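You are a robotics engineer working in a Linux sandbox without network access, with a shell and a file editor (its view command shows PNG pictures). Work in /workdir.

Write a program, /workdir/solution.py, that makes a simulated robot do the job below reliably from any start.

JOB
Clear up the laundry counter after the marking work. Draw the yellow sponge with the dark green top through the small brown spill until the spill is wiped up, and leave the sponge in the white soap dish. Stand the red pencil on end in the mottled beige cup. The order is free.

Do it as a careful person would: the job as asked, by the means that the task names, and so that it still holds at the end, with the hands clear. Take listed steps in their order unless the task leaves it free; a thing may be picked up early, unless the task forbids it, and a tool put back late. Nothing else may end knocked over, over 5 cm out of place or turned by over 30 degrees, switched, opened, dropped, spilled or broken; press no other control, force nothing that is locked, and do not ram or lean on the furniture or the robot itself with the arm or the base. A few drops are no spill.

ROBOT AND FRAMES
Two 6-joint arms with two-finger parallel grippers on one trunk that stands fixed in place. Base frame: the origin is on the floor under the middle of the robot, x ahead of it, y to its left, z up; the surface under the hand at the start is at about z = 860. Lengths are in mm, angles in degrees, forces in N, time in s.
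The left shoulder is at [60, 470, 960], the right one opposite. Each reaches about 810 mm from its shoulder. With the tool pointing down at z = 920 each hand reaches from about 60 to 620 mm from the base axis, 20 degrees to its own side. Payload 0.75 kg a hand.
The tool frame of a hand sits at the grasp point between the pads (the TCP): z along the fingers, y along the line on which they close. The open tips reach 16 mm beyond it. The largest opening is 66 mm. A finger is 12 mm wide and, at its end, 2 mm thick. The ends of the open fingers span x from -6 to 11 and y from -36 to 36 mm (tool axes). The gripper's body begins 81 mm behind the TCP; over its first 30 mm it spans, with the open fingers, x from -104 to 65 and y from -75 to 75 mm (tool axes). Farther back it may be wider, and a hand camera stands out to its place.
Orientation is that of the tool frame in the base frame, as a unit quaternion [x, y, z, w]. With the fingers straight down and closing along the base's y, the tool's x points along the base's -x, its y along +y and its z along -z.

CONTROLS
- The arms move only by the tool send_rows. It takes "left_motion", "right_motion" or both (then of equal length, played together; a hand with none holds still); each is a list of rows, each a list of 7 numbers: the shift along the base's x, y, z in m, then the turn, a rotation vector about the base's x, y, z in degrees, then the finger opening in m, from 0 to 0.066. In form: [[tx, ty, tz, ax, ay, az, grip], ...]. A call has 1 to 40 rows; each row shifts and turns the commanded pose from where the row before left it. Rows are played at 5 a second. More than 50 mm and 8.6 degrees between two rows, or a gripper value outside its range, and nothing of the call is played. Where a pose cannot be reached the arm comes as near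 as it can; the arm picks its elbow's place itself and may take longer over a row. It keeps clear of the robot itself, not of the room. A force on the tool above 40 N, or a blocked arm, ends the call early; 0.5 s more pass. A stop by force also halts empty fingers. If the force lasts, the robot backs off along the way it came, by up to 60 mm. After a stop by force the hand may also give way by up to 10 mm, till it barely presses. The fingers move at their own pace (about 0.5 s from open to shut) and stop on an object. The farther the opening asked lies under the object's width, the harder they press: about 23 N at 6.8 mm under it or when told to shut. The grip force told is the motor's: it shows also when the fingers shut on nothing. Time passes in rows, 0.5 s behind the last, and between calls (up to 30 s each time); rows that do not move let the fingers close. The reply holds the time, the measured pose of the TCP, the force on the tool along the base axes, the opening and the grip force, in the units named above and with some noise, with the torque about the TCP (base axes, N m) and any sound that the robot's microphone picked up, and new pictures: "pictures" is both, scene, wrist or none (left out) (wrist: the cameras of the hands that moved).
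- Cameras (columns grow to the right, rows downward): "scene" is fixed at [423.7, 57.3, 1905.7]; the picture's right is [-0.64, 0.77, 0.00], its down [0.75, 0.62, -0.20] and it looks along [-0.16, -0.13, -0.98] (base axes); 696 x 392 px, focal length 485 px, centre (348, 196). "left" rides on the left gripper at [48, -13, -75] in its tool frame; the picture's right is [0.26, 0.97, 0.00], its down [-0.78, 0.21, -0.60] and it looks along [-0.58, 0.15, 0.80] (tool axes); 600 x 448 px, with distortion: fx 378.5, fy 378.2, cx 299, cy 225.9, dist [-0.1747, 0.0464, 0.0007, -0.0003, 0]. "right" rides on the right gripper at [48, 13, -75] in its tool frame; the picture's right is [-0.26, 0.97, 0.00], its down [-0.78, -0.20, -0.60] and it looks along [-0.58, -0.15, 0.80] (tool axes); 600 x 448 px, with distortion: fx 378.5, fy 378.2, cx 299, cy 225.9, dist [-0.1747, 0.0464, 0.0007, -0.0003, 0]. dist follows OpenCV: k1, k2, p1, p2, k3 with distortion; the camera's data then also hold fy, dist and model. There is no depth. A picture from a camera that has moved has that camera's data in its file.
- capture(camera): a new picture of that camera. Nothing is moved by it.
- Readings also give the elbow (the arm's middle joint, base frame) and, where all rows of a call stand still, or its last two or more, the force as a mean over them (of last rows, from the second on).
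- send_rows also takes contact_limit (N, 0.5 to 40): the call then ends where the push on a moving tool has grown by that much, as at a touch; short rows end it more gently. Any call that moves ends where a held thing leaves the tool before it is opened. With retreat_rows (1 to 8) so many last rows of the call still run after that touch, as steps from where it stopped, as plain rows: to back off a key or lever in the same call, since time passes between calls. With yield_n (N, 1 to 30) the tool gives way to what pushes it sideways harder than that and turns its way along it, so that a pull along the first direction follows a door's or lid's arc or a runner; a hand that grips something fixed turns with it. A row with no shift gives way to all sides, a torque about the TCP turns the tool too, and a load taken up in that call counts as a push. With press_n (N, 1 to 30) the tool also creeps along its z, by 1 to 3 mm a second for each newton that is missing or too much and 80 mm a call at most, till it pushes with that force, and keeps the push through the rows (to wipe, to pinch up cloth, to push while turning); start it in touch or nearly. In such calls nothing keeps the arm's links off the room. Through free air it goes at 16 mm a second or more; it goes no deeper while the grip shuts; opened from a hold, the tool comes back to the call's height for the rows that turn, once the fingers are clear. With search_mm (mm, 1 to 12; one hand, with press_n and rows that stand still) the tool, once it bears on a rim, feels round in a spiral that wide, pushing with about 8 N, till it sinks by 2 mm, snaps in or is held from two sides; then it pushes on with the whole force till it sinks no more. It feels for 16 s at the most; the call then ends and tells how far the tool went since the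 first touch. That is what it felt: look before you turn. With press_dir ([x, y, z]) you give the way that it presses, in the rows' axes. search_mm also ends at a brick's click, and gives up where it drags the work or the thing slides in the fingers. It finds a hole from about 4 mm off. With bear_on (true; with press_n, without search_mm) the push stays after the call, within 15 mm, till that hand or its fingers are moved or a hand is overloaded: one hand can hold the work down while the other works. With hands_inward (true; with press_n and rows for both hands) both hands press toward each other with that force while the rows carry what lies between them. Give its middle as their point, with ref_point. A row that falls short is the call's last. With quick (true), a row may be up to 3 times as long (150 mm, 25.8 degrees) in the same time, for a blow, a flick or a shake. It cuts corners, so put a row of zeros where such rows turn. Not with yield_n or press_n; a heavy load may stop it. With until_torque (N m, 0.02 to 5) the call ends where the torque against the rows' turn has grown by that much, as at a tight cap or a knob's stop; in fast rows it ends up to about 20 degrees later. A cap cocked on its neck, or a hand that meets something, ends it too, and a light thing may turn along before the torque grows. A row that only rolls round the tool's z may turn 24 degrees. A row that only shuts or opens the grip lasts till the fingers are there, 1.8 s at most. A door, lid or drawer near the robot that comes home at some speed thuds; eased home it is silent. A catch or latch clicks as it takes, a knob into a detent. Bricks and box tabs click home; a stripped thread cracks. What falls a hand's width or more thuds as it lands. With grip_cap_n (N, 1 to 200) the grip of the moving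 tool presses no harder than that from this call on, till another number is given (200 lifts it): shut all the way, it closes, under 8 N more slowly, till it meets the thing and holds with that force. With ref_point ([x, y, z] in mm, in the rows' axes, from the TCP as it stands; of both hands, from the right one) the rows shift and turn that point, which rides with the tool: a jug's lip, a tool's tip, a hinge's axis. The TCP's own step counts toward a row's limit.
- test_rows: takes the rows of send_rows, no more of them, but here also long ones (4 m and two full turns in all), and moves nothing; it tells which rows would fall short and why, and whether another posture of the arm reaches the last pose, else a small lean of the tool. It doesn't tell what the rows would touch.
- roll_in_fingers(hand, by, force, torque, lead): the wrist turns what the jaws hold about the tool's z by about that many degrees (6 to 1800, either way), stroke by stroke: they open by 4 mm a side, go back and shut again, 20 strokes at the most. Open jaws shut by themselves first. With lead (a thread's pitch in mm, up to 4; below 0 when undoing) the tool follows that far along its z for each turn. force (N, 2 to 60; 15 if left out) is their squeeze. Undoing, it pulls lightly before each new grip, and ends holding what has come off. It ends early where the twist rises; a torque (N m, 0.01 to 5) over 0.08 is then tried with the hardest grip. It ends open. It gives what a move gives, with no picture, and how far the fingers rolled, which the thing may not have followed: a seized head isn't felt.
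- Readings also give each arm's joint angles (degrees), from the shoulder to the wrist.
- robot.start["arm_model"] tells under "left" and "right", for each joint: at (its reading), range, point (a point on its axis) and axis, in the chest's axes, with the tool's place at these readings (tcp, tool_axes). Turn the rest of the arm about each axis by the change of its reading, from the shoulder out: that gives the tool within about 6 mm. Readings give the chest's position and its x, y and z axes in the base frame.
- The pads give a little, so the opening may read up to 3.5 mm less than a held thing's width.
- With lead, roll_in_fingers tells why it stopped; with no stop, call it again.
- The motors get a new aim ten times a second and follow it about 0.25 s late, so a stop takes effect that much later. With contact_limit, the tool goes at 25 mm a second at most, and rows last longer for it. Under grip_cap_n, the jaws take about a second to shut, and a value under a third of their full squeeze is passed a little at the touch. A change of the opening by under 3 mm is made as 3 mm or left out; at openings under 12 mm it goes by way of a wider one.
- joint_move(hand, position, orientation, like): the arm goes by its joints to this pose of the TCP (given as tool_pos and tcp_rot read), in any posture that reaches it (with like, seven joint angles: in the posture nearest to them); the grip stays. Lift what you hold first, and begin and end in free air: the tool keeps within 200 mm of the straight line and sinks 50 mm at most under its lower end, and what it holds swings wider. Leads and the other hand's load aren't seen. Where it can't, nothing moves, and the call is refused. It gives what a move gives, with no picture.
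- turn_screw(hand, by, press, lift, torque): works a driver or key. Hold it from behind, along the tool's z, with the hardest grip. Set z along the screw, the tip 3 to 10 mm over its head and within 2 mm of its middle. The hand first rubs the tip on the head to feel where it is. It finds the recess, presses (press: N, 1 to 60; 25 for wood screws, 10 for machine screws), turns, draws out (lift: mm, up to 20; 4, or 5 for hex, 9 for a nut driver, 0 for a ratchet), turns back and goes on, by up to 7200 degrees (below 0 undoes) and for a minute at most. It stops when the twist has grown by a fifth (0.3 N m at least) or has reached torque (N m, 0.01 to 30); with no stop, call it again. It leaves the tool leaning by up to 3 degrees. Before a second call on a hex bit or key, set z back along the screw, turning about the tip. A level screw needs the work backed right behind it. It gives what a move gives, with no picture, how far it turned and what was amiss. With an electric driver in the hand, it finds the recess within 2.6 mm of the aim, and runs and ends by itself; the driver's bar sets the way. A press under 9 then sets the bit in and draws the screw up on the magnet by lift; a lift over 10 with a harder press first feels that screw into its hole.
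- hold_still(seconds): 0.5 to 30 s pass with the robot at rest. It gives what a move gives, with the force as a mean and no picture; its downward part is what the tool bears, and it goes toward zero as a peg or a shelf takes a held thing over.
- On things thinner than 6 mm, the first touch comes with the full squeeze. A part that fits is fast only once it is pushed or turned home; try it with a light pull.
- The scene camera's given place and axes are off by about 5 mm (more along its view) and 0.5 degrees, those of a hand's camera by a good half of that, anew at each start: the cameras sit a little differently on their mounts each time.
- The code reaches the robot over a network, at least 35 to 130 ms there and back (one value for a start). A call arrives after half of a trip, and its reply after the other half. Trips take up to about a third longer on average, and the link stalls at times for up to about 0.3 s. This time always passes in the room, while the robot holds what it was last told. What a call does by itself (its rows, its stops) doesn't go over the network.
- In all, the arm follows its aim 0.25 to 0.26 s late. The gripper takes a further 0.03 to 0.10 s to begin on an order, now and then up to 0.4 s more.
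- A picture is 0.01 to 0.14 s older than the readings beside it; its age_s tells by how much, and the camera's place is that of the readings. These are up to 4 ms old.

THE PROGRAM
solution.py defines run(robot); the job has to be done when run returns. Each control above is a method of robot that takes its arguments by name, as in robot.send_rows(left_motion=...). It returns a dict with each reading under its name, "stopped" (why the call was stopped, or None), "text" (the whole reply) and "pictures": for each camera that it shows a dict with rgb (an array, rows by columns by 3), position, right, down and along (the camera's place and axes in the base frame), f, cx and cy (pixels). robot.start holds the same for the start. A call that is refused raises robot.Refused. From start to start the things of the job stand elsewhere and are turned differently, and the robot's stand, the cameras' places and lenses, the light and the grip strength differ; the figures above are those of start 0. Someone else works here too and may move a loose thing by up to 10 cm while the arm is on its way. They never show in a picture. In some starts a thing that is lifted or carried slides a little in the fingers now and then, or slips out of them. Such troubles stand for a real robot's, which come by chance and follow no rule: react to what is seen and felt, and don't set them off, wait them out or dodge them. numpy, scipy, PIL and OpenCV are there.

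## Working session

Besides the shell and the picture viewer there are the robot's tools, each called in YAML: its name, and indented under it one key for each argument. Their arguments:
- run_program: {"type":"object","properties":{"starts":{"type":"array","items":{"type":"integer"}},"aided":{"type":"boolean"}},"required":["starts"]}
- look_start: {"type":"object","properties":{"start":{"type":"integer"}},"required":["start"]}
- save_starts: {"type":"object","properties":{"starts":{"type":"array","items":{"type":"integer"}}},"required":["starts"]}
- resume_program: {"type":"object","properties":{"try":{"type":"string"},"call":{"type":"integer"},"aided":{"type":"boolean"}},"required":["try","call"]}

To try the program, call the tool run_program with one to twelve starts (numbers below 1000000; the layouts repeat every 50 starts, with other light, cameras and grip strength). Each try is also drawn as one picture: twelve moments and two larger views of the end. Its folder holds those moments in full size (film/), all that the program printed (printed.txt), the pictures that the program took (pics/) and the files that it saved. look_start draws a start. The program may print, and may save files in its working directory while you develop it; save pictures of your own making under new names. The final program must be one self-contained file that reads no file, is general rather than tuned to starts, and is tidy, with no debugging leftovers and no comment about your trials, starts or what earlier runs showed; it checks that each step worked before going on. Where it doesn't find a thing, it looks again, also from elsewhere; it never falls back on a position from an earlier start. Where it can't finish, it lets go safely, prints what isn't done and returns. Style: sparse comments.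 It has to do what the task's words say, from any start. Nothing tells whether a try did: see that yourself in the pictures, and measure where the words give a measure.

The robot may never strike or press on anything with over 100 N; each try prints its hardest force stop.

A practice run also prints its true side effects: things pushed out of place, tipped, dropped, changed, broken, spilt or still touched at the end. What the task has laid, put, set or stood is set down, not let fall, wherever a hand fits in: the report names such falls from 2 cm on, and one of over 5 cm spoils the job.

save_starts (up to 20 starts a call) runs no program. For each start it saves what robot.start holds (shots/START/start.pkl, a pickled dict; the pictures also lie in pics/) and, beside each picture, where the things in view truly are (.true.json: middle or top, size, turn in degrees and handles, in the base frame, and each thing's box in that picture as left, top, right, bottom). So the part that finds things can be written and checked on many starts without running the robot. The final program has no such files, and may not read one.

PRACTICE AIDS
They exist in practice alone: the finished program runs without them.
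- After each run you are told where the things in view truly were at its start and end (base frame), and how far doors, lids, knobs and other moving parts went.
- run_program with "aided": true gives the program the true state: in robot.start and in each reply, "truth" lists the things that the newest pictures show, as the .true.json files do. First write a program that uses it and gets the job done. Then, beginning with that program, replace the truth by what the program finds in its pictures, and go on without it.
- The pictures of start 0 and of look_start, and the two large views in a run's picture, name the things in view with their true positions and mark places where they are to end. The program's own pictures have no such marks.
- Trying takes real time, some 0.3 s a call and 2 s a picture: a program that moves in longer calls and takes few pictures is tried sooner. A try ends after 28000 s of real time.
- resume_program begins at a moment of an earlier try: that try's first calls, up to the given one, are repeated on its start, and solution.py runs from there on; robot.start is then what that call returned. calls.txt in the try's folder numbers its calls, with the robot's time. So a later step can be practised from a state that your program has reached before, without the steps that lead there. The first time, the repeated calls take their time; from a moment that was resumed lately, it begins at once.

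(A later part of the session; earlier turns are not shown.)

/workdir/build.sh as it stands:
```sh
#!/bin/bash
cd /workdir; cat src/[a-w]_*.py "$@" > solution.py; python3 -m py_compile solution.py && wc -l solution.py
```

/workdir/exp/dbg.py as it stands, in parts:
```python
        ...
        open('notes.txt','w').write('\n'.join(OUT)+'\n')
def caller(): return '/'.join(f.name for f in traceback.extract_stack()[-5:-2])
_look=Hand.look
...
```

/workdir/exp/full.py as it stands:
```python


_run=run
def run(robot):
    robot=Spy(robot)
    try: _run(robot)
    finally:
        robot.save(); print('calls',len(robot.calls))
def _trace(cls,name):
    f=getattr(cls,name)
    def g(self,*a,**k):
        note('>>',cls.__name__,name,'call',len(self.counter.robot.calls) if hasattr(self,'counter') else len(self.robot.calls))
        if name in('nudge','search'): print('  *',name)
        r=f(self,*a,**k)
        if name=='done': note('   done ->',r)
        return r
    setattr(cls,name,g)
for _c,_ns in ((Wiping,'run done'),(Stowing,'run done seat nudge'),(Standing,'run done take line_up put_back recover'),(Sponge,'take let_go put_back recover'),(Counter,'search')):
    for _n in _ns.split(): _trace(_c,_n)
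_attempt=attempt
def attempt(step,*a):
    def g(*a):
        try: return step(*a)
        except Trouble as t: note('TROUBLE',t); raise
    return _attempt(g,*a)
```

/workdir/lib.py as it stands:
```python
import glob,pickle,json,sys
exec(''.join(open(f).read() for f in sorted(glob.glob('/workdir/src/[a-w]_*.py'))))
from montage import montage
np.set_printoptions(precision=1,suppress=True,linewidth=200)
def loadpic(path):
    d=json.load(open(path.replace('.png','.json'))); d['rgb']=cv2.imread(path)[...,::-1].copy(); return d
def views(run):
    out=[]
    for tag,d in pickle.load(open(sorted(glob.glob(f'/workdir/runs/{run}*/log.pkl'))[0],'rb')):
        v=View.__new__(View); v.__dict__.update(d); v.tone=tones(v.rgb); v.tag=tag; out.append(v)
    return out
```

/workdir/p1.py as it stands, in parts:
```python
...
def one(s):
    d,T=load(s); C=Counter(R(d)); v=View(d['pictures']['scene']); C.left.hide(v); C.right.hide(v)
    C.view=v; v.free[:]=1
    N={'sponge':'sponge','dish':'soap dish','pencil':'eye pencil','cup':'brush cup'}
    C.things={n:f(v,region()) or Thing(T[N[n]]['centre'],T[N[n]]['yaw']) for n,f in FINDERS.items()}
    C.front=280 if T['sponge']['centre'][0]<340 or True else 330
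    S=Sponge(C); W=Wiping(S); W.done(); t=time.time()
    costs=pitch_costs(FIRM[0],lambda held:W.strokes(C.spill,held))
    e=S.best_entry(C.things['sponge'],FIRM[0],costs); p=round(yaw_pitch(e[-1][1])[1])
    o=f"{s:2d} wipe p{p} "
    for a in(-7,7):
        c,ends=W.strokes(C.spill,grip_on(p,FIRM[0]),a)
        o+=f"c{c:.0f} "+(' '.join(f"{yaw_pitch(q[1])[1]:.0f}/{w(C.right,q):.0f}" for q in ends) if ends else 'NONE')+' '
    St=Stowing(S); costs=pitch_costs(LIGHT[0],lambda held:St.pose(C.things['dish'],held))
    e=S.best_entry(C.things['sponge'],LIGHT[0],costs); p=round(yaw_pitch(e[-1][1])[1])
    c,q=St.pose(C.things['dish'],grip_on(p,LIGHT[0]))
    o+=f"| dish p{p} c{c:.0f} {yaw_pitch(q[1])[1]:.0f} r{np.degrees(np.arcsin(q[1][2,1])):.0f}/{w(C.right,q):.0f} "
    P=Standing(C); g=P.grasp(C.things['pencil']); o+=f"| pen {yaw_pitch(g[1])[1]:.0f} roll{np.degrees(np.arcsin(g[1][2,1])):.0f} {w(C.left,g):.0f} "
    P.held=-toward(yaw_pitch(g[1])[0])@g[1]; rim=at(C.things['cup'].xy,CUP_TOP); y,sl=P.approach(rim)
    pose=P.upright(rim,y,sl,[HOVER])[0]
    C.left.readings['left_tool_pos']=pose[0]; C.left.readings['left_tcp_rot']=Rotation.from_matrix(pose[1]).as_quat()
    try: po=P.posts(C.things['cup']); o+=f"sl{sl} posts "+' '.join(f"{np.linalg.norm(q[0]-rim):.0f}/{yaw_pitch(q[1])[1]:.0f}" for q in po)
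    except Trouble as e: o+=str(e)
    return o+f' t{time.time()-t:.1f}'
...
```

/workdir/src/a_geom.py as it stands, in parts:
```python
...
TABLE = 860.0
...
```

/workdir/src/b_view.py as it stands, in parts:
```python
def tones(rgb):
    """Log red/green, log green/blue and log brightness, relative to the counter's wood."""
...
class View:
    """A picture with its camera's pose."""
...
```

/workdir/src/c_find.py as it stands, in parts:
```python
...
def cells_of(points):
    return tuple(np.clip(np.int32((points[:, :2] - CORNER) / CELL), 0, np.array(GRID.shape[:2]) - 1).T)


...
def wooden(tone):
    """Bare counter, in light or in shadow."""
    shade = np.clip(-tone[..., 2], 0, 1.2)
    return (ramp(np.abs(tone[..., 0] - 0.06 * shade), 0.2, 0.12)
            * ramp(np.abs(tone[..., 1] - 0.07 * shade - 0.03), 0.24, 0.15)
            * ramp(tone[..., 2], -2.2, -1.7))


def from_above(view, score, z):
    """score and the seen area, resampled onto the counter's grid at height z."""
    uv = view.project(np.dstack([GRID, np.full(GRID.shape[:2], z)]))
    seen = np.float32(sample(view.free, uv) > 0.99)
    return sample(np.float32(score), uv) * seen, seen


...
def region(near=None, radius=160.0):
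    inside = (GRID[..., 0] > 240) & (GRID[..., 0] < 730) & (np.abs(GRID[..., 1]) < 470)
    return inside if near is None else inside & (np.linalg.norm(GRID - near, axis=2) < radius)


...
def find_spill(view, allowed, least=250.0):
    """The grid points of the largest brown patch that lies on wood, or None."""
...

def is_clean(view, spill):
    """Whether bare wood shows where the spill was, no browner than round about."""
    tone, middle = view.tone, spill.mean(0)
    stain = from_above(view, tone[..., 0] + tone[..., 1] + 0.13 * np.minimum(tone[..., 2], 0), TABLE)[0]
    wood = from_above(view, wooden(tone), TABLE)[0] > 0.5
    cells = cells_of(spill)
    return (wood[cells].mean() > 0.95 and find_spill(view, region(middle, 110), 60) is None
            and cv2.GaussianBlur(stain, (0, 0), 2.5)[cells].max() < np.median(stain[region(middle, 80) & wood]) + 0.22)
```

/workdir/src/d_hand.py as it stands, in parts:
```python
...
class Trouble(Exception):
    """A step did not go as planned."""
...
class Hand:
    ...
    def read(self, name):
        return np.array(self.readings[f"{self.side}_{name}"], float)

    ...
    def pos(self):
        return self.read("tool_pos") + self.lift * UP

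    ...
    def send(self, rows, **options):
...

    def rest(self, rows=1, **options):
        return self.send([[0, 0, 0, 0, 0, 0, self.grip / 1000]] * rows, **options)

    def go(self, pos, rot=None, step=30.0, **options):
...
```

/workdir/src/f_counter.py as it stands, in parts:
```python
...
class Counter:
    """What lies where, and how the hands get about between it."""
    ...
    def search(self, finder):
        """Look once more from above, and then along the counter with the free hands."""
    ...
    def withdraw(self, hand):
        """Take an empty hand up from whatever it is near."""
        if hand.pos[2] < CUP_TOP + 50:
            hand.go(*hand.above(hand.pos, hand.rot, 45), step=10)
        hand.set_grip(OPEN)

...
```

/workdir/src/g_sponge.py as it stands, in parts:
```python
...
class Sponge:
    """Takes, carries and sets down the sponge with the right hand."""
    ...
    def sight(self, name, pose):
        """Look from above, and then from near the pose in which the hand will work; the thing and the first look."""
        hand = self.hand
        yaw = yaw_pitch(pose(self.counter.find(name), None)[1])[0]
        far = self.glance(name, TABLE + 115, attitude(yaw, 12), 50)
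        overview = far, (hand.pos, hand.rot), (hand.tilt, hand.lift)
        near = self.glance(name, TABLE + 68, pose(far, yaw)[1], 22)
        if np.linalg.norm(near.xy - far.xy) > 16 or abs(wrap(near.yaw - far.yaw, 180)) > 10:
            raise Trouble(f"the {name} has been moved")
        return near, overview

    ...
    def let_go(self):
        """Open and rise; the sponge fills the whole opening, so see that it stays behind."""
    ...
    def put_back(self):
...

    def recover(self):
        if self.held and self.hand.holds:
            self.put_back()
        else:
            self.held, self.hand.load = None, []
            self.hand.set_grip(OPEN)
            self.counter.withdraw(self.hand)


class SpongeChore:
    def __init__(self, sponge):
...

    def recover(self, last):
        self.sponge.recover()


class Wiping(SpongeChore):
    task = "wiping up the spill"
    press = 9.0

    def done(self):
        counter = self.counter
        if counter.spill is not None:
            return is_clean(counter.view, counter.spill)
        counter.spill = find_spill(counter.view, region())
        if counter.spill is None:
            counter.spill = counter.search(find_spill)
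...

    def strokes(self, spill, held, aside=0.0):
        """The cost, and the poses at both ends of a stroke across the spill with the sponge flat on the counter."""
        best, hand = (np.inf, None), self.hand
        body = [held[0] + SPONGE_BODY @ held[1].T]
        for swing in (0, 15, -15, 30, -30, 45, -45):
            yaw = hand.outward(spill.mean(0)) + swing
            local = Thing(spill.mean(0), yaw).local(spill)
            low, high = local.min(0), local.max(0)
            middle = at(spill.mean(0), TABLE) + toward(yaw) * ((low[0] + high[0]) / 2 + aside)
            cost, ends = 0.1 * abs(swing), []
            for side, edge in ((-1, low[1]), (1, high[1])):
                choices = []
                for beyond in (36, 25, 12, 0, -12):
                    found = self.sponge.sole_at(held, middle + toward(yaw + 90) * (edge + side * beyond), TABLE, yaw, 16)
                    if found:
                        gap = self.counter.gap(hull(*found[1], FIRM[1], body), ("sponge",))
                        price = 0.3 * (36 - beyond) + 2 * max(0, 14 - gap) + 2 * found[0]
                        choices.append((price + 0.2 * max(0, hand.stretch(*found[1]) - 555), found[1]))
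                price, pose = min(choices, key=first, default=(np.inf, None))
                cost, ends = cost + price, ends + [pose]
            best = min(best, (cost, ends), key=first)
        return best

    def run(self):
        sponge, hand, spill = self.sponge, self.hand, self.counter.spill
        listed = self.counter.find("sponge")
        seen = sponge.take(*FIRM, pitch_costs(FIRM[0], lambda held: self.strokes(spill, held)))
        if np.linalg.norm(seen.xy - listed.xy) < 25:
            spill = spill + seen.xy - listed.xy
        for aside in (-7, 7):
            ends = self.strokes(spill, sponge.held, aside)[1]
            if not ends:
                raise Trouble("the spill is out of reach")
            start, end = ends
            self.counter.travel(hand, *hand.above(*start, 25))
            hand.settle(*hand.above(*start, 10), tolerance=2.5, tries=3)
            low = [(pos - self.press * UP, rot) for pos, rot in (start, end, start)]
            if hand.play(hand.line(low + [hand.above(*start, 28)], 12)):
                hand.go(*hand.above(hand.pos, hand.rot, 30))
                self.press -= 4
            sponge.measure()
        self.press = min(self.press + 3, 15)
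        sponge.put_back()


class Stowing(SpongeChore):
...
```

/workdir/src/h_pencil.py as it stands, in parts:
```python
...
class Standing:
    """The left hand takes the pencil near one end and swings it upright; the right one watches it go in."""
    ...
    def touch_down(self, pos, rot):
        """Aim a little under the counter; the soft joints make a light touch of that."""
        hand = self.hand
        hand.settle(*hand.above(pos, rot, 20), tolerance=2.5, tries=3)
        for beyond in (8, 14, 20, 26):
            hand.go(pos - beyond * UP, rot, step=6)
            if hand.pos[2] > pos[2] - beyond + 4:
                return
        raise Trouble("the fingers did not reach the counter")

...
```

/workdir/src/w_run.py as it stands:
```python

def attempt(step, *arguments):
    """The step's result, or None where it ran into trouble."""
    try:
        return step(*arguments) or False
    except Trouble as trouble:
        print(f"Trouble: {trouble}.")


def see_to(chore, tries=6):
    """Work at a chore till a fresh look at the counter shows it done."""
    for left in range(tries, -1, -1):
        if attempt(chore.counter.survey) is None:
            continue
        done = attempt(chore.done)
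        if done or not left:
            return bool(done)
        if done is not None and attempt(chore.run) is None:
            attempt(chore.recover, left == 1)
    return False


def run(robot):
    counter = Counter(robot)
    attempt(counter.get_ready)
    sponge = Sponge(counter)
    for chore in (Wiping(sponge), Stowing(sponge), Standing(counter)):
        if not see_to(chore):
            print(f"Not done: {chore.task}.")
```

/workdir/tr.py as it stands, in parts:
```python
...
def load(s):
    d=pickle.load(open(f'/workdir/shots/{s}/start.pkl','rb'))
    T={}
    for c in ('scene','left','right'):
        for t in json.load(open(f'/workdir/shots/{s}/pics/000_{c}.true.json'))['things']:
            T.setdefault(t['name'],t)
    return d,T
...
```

View /workdir/tmp/m.png

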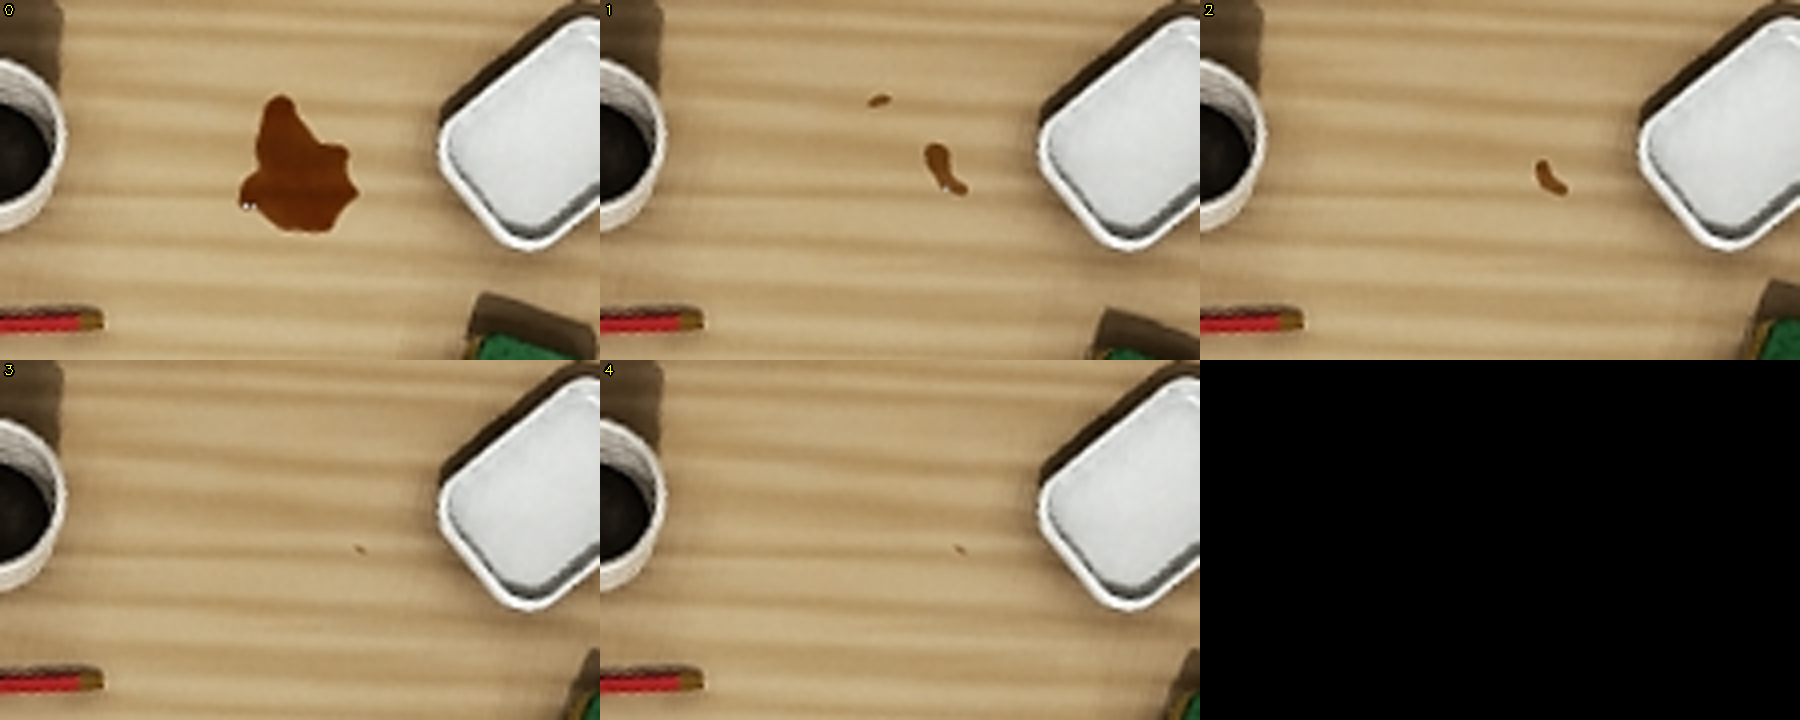

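```bash
cd /workdir && python3 - <<'EOF'
p='src/c_find.py'; s=open(p).read()
a=s.index('def is_clean')
s=s[:a]+'''def residue(view, spill):
    """The points of a spill that still look browner than the wood round about, and of any patch nearby."""
    tone, middle, cells = view.tone, spill.mean(0), cells_of(spill)
    stain = from_above(view, tone[..., 0] + tone[..., 1] + 0.13 * np.minimum(tone[..., 2], 0), TABLE)[0]
    wood = from_above(view, wooden(tone), TABLE)[0] > 0.5
    if wood[cells].mean() < 0.7:
        return spill
    left = spill[cv2.GaussianBlur(stain, (0, 0), 2.5)[cells] > np.median(stain[region(middle, 80) & wood]) + 0.22]
    patch = find_spill(view, region(middle, 110), 30)
    return left if patch is None else np.vstack([left, patch])
'''
open(p,'w').write(s)

p='src/g_sponge.py'; s=open(p).read()
a=s.index('    press = 9.0'); b=s.index('    def strokes')
s=s[:a]+'''    press, wet = 11.0, None

    def done(self):
        counter = self.counter
        if counter.spill is not None:
            self.wet = residue(counter.view, counter.spill)
            return not len(self.wet)
        counter.spill = find_spill(counter.view, region())
        if counter.spill is None:
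            counter.spill = counter.search(find_spill)
        if counter.spill is None:
            raise Trouble("the spill is nowhere to be seen")
        self.wet = counter.spill
        return False

'''+s[b:]
s=s.replace("sponge, hand, spill = self.sponge, self.hand, self.counter.spill","sponge, hand, spill = self.sponge, self.hand, self.wet")
s=s.replace("price = 0.3 * (36 - beyond) + 2 * max(0, 14 - gap) + 2 * found[0]","price = 0.012 * (36 - beyond) ** 2 + 2 * max(0, 14 - gap) + 2 * found[0]")
s=s.replace("self.press = min(self.press + 3, 15)","self.press = min(self.press + 2, 15)")
open(p,'w').write(s)

p='src/d_hand.py'; s=open(p).read()
s=s.replace('''    def rest(self, rows=1, **options):
        return self.send([[0, 0, 0, 0, 0, 0, self.grip / 1000]] * rows, **options)
''','''    def rest(self, rows=1, rise=0.0, **options):
        return self.send([[0, 0, rise / rows / 1000, 0, 0, 0, self.grip / 1000]] * rows, **options)
''')
open(p,'w').write(s)

p='src/h_pencil.py'; s=open(p).read()
s=s.replace('''            if hand.pos[2] > pos[2] - beyond + 4:
                return
''','''            short = hand.pos[2] - pos[2] + beyond
            if short > 10:
                hand.rest(rise=short - 8)
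            if short > 4:
                return
''')
open(p,'w').write(s)
EOF
cat > w7.py <<'EOF'
from lib import *
for r in sorted(sum([glob.glob(f'runs/{a}*/log.pkl') for a in sys.argv[1:]],[])):
    vs=[]
    for tag,d in pickle.load(open(r,'rb')):
        if tag=='scene':
            v=View.__new__(View); v.__dict__.update(d); v.tone=tones(v.rgb); vs.append(v)
    if vs:
        sp=find_spill(vs[0],region()); print(r[5:-8],[len(residue(v,sp)) for v in vs])
EOF
python3 w7.py 019 02; sed -i 's/W.done(); t=/W.done(); C.glimpsed=0; t=/' p1.py; python3 p1.py
```

```text
019_start11 [585]
019_start16 [555]
019_start19 [609]
019_start20 [570]
019_start3 [531]
020_start17 [592]
020_start2 [543]
020_start20 [570]
020_start5 [533, 533]
021_start24 [538, 538]
021_start9 [548, 0, 0, 0]
022_start0 [539, 0, 0, 0, 0, 0, 0, 0, 0, 0, 0]
022_start24 [538, 0, 0, 0, 0, 0]
022_start7 [556, 0, 0, 0, 0, 0, 0, 0, 0, 0, 0]
023_start0 [539, 0, 0, 0, 0, 0]
023_start1 [584, 106, 54, 0, 0, 0, 0, 0, 0, 0]
023_start16 [555, 31, 0, 0, 0, 0, 0, 0, 0]
023_start25 [617, 0, 0, 0, 0, 0, 0, 0]
023_start29 [531, 0, 0, 0, 0, 0]
023_start37 [595, 0, 0, 0, 0, 0]
023_start4 [574, 0, 0, 0, 0, 0]
023_start7 [556, 0, 0, 0, 0, 0]
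 0 wipe p32 c0 32/478 32/479 c0 32/492 32/492 | dish p32 c15 33 r12/570 | pen 0 roll0 571 sl6 posts 224/22 224/22 t0.6
 1 wipe p48 c33 48/535 48/560 c11 48/574 48/534 | dish p32 c19 34 r16/570 | pen -15 roll0 440 sl0 posts 218/38 218/38 t0.6
 2 wipe p48 c0 48/528 48/528 c0 48/542 48/542 | dish p32 c1 32 r0/555 | pen 0 roll0 472 sl6 posts 338/38 318/38 t0.6
 3 wipe p40 c1 40/526 40/525 c3 40/562 40/522 | dish p32 c1 32 r0/487 | pen 9 roll-2 569 sl12 posts 220/30 220/30 t0.6
 4 wipe p40 c0 40/524 40/524 c0 40/537 40/538 | dish p32 c23 35 r-20/573 | pen 0 roll0 537 sl6 posts 221/30 221/30 t0.6
 5 wipe p48 c0 48/533 48/533 c0 48/546 48/547 | dish p32 c1 32 r0/484 | pen 0 roll0 507 sl6 posts 217/38 217/38 t0.5
 6 wipe p48 c3 48/517 48/553 c19 48/540 48/540 | dish p32 c2 32 r0/567 | pen -15 roll0 563 sl0 posts 277/38 257/38 t0.6
 7 wipe p48 c4 48/566 48/566 c29 56/572 48/563 | dish p32 c1 32 r0/570 | pen 0 roll0 443 sl6 posts 217/38 217/38 t0.5
 8 wipe p48 c3 48/554 48/469 c20 48/556 48/487 | dish p32 c0 32 r0/487 | pen 0 roll-1 571 sl6 posts 223/22 223/22 t0.6
 9 wipe p48 c0 48/528 48/528 c0 48/542 48/542 | dish p32 c1 32 r0/536 | pen 0 roll0 522 sl6 posts 221/30 224/22 t0.6
10 wipe p32 c11 32/535 32/565 c12 32/562 32/560 | dish p32 c2 32 r0/564 | pen 4 roll1 563 sl6 posts 221/30 221/30 t0.5
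11 wipe p40 c0 40/549 40/549 c3 40/563 40/563 | dish p32 c1 32 r0/534 | pen -15 roll-12 392 sl0 posts 218/38 221/30 t0.5
12 wipe p32 c2 32/496 32/535 c2 32/509 32/548 | dish p32 c1 32 r0/468 | pen 0 roll0 561 sl6 posts 220/30 220/30 t0.6
13 wipe p32 c5 32/535 32/574 c3 32/561 32/562 | dish p32 c2 32 r0/461 | pen 0 roll0 567 sl6 posts 217/38 217/38 t0.6
14 wipe p32 c10 32/565 32/526 c7 32/573 32/539 | dish p32 c2 32 r0/503 | pen 0 roll0 429 sl6 posts 221/30 221/30 t0.5
15 wipe p40 c2 40/543 40/502 c12 40/555 40/515 | dish p32 c2 32 r0/555 | pen 0 roll0 553 sl6 posts 221/30 221/30 t0.6
16 wipe p48 c6 48/564 48/564 c27 52/564 52/566 | dish p48 c6 50 r3/568 | pen 0 roll0 555 sl6 posts 357/38 337/38 t0.5
17 wipe p32 c0 32/539 32/540 c0 32/553 32/553 | dish p32 c1 32 r0/456 | pen 0 roll0 485 sl6 posts 218/38 218/38 t0.5
18 wipe p32 c2 32/534 32/494 c2 32/546 32/508 | dish p32 c1 32 r0/418 | pen 0 roll0 492 sl6 posts 224/22 224/22 t0.6
19 wipe p32 c0 32/543 32/543 c1 32/556 32/557 | dish p32 c0 32 r0/461 | pen 0 roll0 551 sl6 posts 218/38 221/30 t0.6
20 wipe p32 c0 32/519 32/519 c0 32/532 32/533 | dish p32 c1 32 r0/557 | pen 0 roll0 469 sl6 posts 218/38 218/38 t0.6
21 wipe p32 c0 32/543 32/543 c1 32/556 32/557 | dish p32 c1 32 r0/377 | pen 0 roll0 498 sl6 posts 237/38 217/38 t0.6
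22 wipe p48 c4 48/518 48/555 c6 48/532 48/568 | dish p48 c2 48 r0/569 | pen 0 roll0 452 sl6 posts 218/38 218/38 t0.5
23 wipe p48 c0 48/534 48/535 c0 48/548 48/549 | dish p32 c2 32 r0/531 | pen 0 roll0 440 sl6 posts 218/38 218/38 t0.5
24 wipe p48 c0 48/530 48/531 c0 48/544 48/544 | dish p48 c18 58 r13/573 | pen 0 roll0 503 sl6 posts 218/38 218/38 t0.5
25 wipe p48 c4 48/523 48/561 c1 48/549 48/548 | dish p48 c6 50 r-3/568 | pen 0 roll0 537 sl6 posts 218/38 218/38 t0.5
26 wipe p40 c0 40/549 40/550 c3 40/563 40/563 | dish p32 c0 32 r0/343 | pen 0 roll0 485 sl6 posts 237/38 237/38 t0.5
27 wipe p32 c0 32/547 32/548 c2 32/561 32/561 | dish p32 c1 32 r0/494 | pen 0 roll0 488 sl6 posts 218/38 218/38 t0.6
28 wipe p32 c0 32/548 32/548 c3 32/562 32/562 | dish p40 c2 40 r0/570 | pen 7 roll-1 572 sl12 posts 237/38 217/38 t0.6
29 wipe p40 c1 40/517 40/516 c2 40/554 40/513 | dish p40 c10 43 r-7/574 | pen 5 roll-1 571 sl12 posts 217/38 221/30 t0.6
30 wipe p40 c0 40/546 40/547 c2 40/560 40/560 | dish p32 c2 32 r0/487 | pen 0 roll0 558 sl6 posts 221/30 221/30 t0.6
31 wipe p32 c0 32/517 32/518 c0 32/531 32/531 | dish p32 c2 32 r0/486 | pen 0 roll0 433 sl6 posts 221/30 224/22 t0.6
32 wipe p48 c2 48/549 48/549 c5 48/563 48/563 | dish p32 c1 32 r0/540 | pen 0 roll0 529 sl6 posts 237/38 237/38 t0.6
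33 wipe p32 c2 32/533 32/492 c2 32/545 32/506 | dish p32 c0 32 r0/512 | pen 0 roll0 514 sl6 posts 224/22 224/22 t0.6
34 wipe p48 c1 48/534 48/535 c1 48/548 48/549 | dish p32 c0 32 r0/544 | pen 0 roll0 419 sl6 posts 257/38 238/38 t0.6
35 wipe p40 c20 40/512 40/538 c28 40/525 40/550 | dish p32 c1 32 r0/529 | pen 0 roll0 568 sl6 posts 221/30 221/30 t0.5
36 wipe p40 c2 40/560 40/560 c8 40/574 40/574 | dish p32 c2 32 r0/434 | pen 0 roll0 488 sl6 posts 217/38 221/30 t0.5
37 wipe p48 c2 48/561 48/561 c9 48/575 48/574 | dish p40 c1 40 r0/574 | pen 0 roll0 486 sl6 posts 238/38 238/38 t0.5
38 wipe p32 c0 32/550 32/550 c3 32/563 32/564 | dish p32 c2 32 r0/543 | pen 0 roll0 495 sl6 posts 218/38 221/30 t0.6
39 wipe p48 c0 48/528 48/529 c0 48/542 48/543 | dish p32 c1 32 r0/522 | pen 0 roll0 516 sl6 posts 257/38 257/38 t0.5
```

```bash
cd /workdir && python3 - <<'EOF'
open('src/w_run.py','w').write('''

def attempt(step, *arguments):
    """The step's result, or None where it ran into trouble."""
    try:
        return step(*arguments) or False
    except Trouble as trouble:
        print(f"Trouble: {trouble}.")


def see_to(chore, tries=6):
    """Work at a chore till a fresh look at the counter shows it done; else put down what is held."""
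    for left in range(tries, -1, -1):
        done = None if attempt(chore.counter.survey) is None else attempt(chore.done)
        if done:
            return True
        if left and done is not None and attempt(chore.run) is None:
            attempt(chore.recover)
    attempt(chore.give_up)
    attempt(chore.counter.survey)
    return False


def run(robot):
    counter = Counter(robot)
    attempt(counter.get_ready)
    sponge = Sponge(counter)
    stowing = Stowing(sponge)
    done = {chore.task: see_to(chore) for chore in (Wiping(sponge), stowing, Standing(counter))}
    done[stowing.task] = done[stowing.task] and see_to(stowing)
    for task in done:
        print(f"{'Done' if done[task] else 'Not done'}: {task}.")
''')
p='src/g_sponge.py'; s=open(p).read()
s=s.replace('''    def recover(self, last):
        self.sponge.recover()
''','''    def recover(self):
        self.sponge.recover()

    give_up = recover
''')
s=s.replace('''        hand = self.hand
        sponge = self.sight("sponge"''','''        hand = self.hand
        if self.held:
            raise Trouble("the sponge is still in the hand")
        sponge = self.sight("sponge"''')
open(p,'w').write(s)
p='src/h_pencil.py'; s=open(p).read()
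a=s.index('    def recover(self, last)')
s=s[:a]+'''    def recover(self):
        if not (self.hand.load and self.hand.holds):
            self.let_go()
            self.counter.withdraw(self.hand)

    def give_up(self):
        if self.hand.load and self.hand.holds:
            self.put_back()
        self.recover()
'''
open(p,'w').write(s)
EOF
sed -i "s/def caller/_print=print\ndef print(*a):\n    if not str(a[0]).startswith('Done'): _print(*a)\ndef caller/" exp/dbg.py; ./build.sh exp/dbg.py exp/full.py
```

```text
1754 solution.py
```

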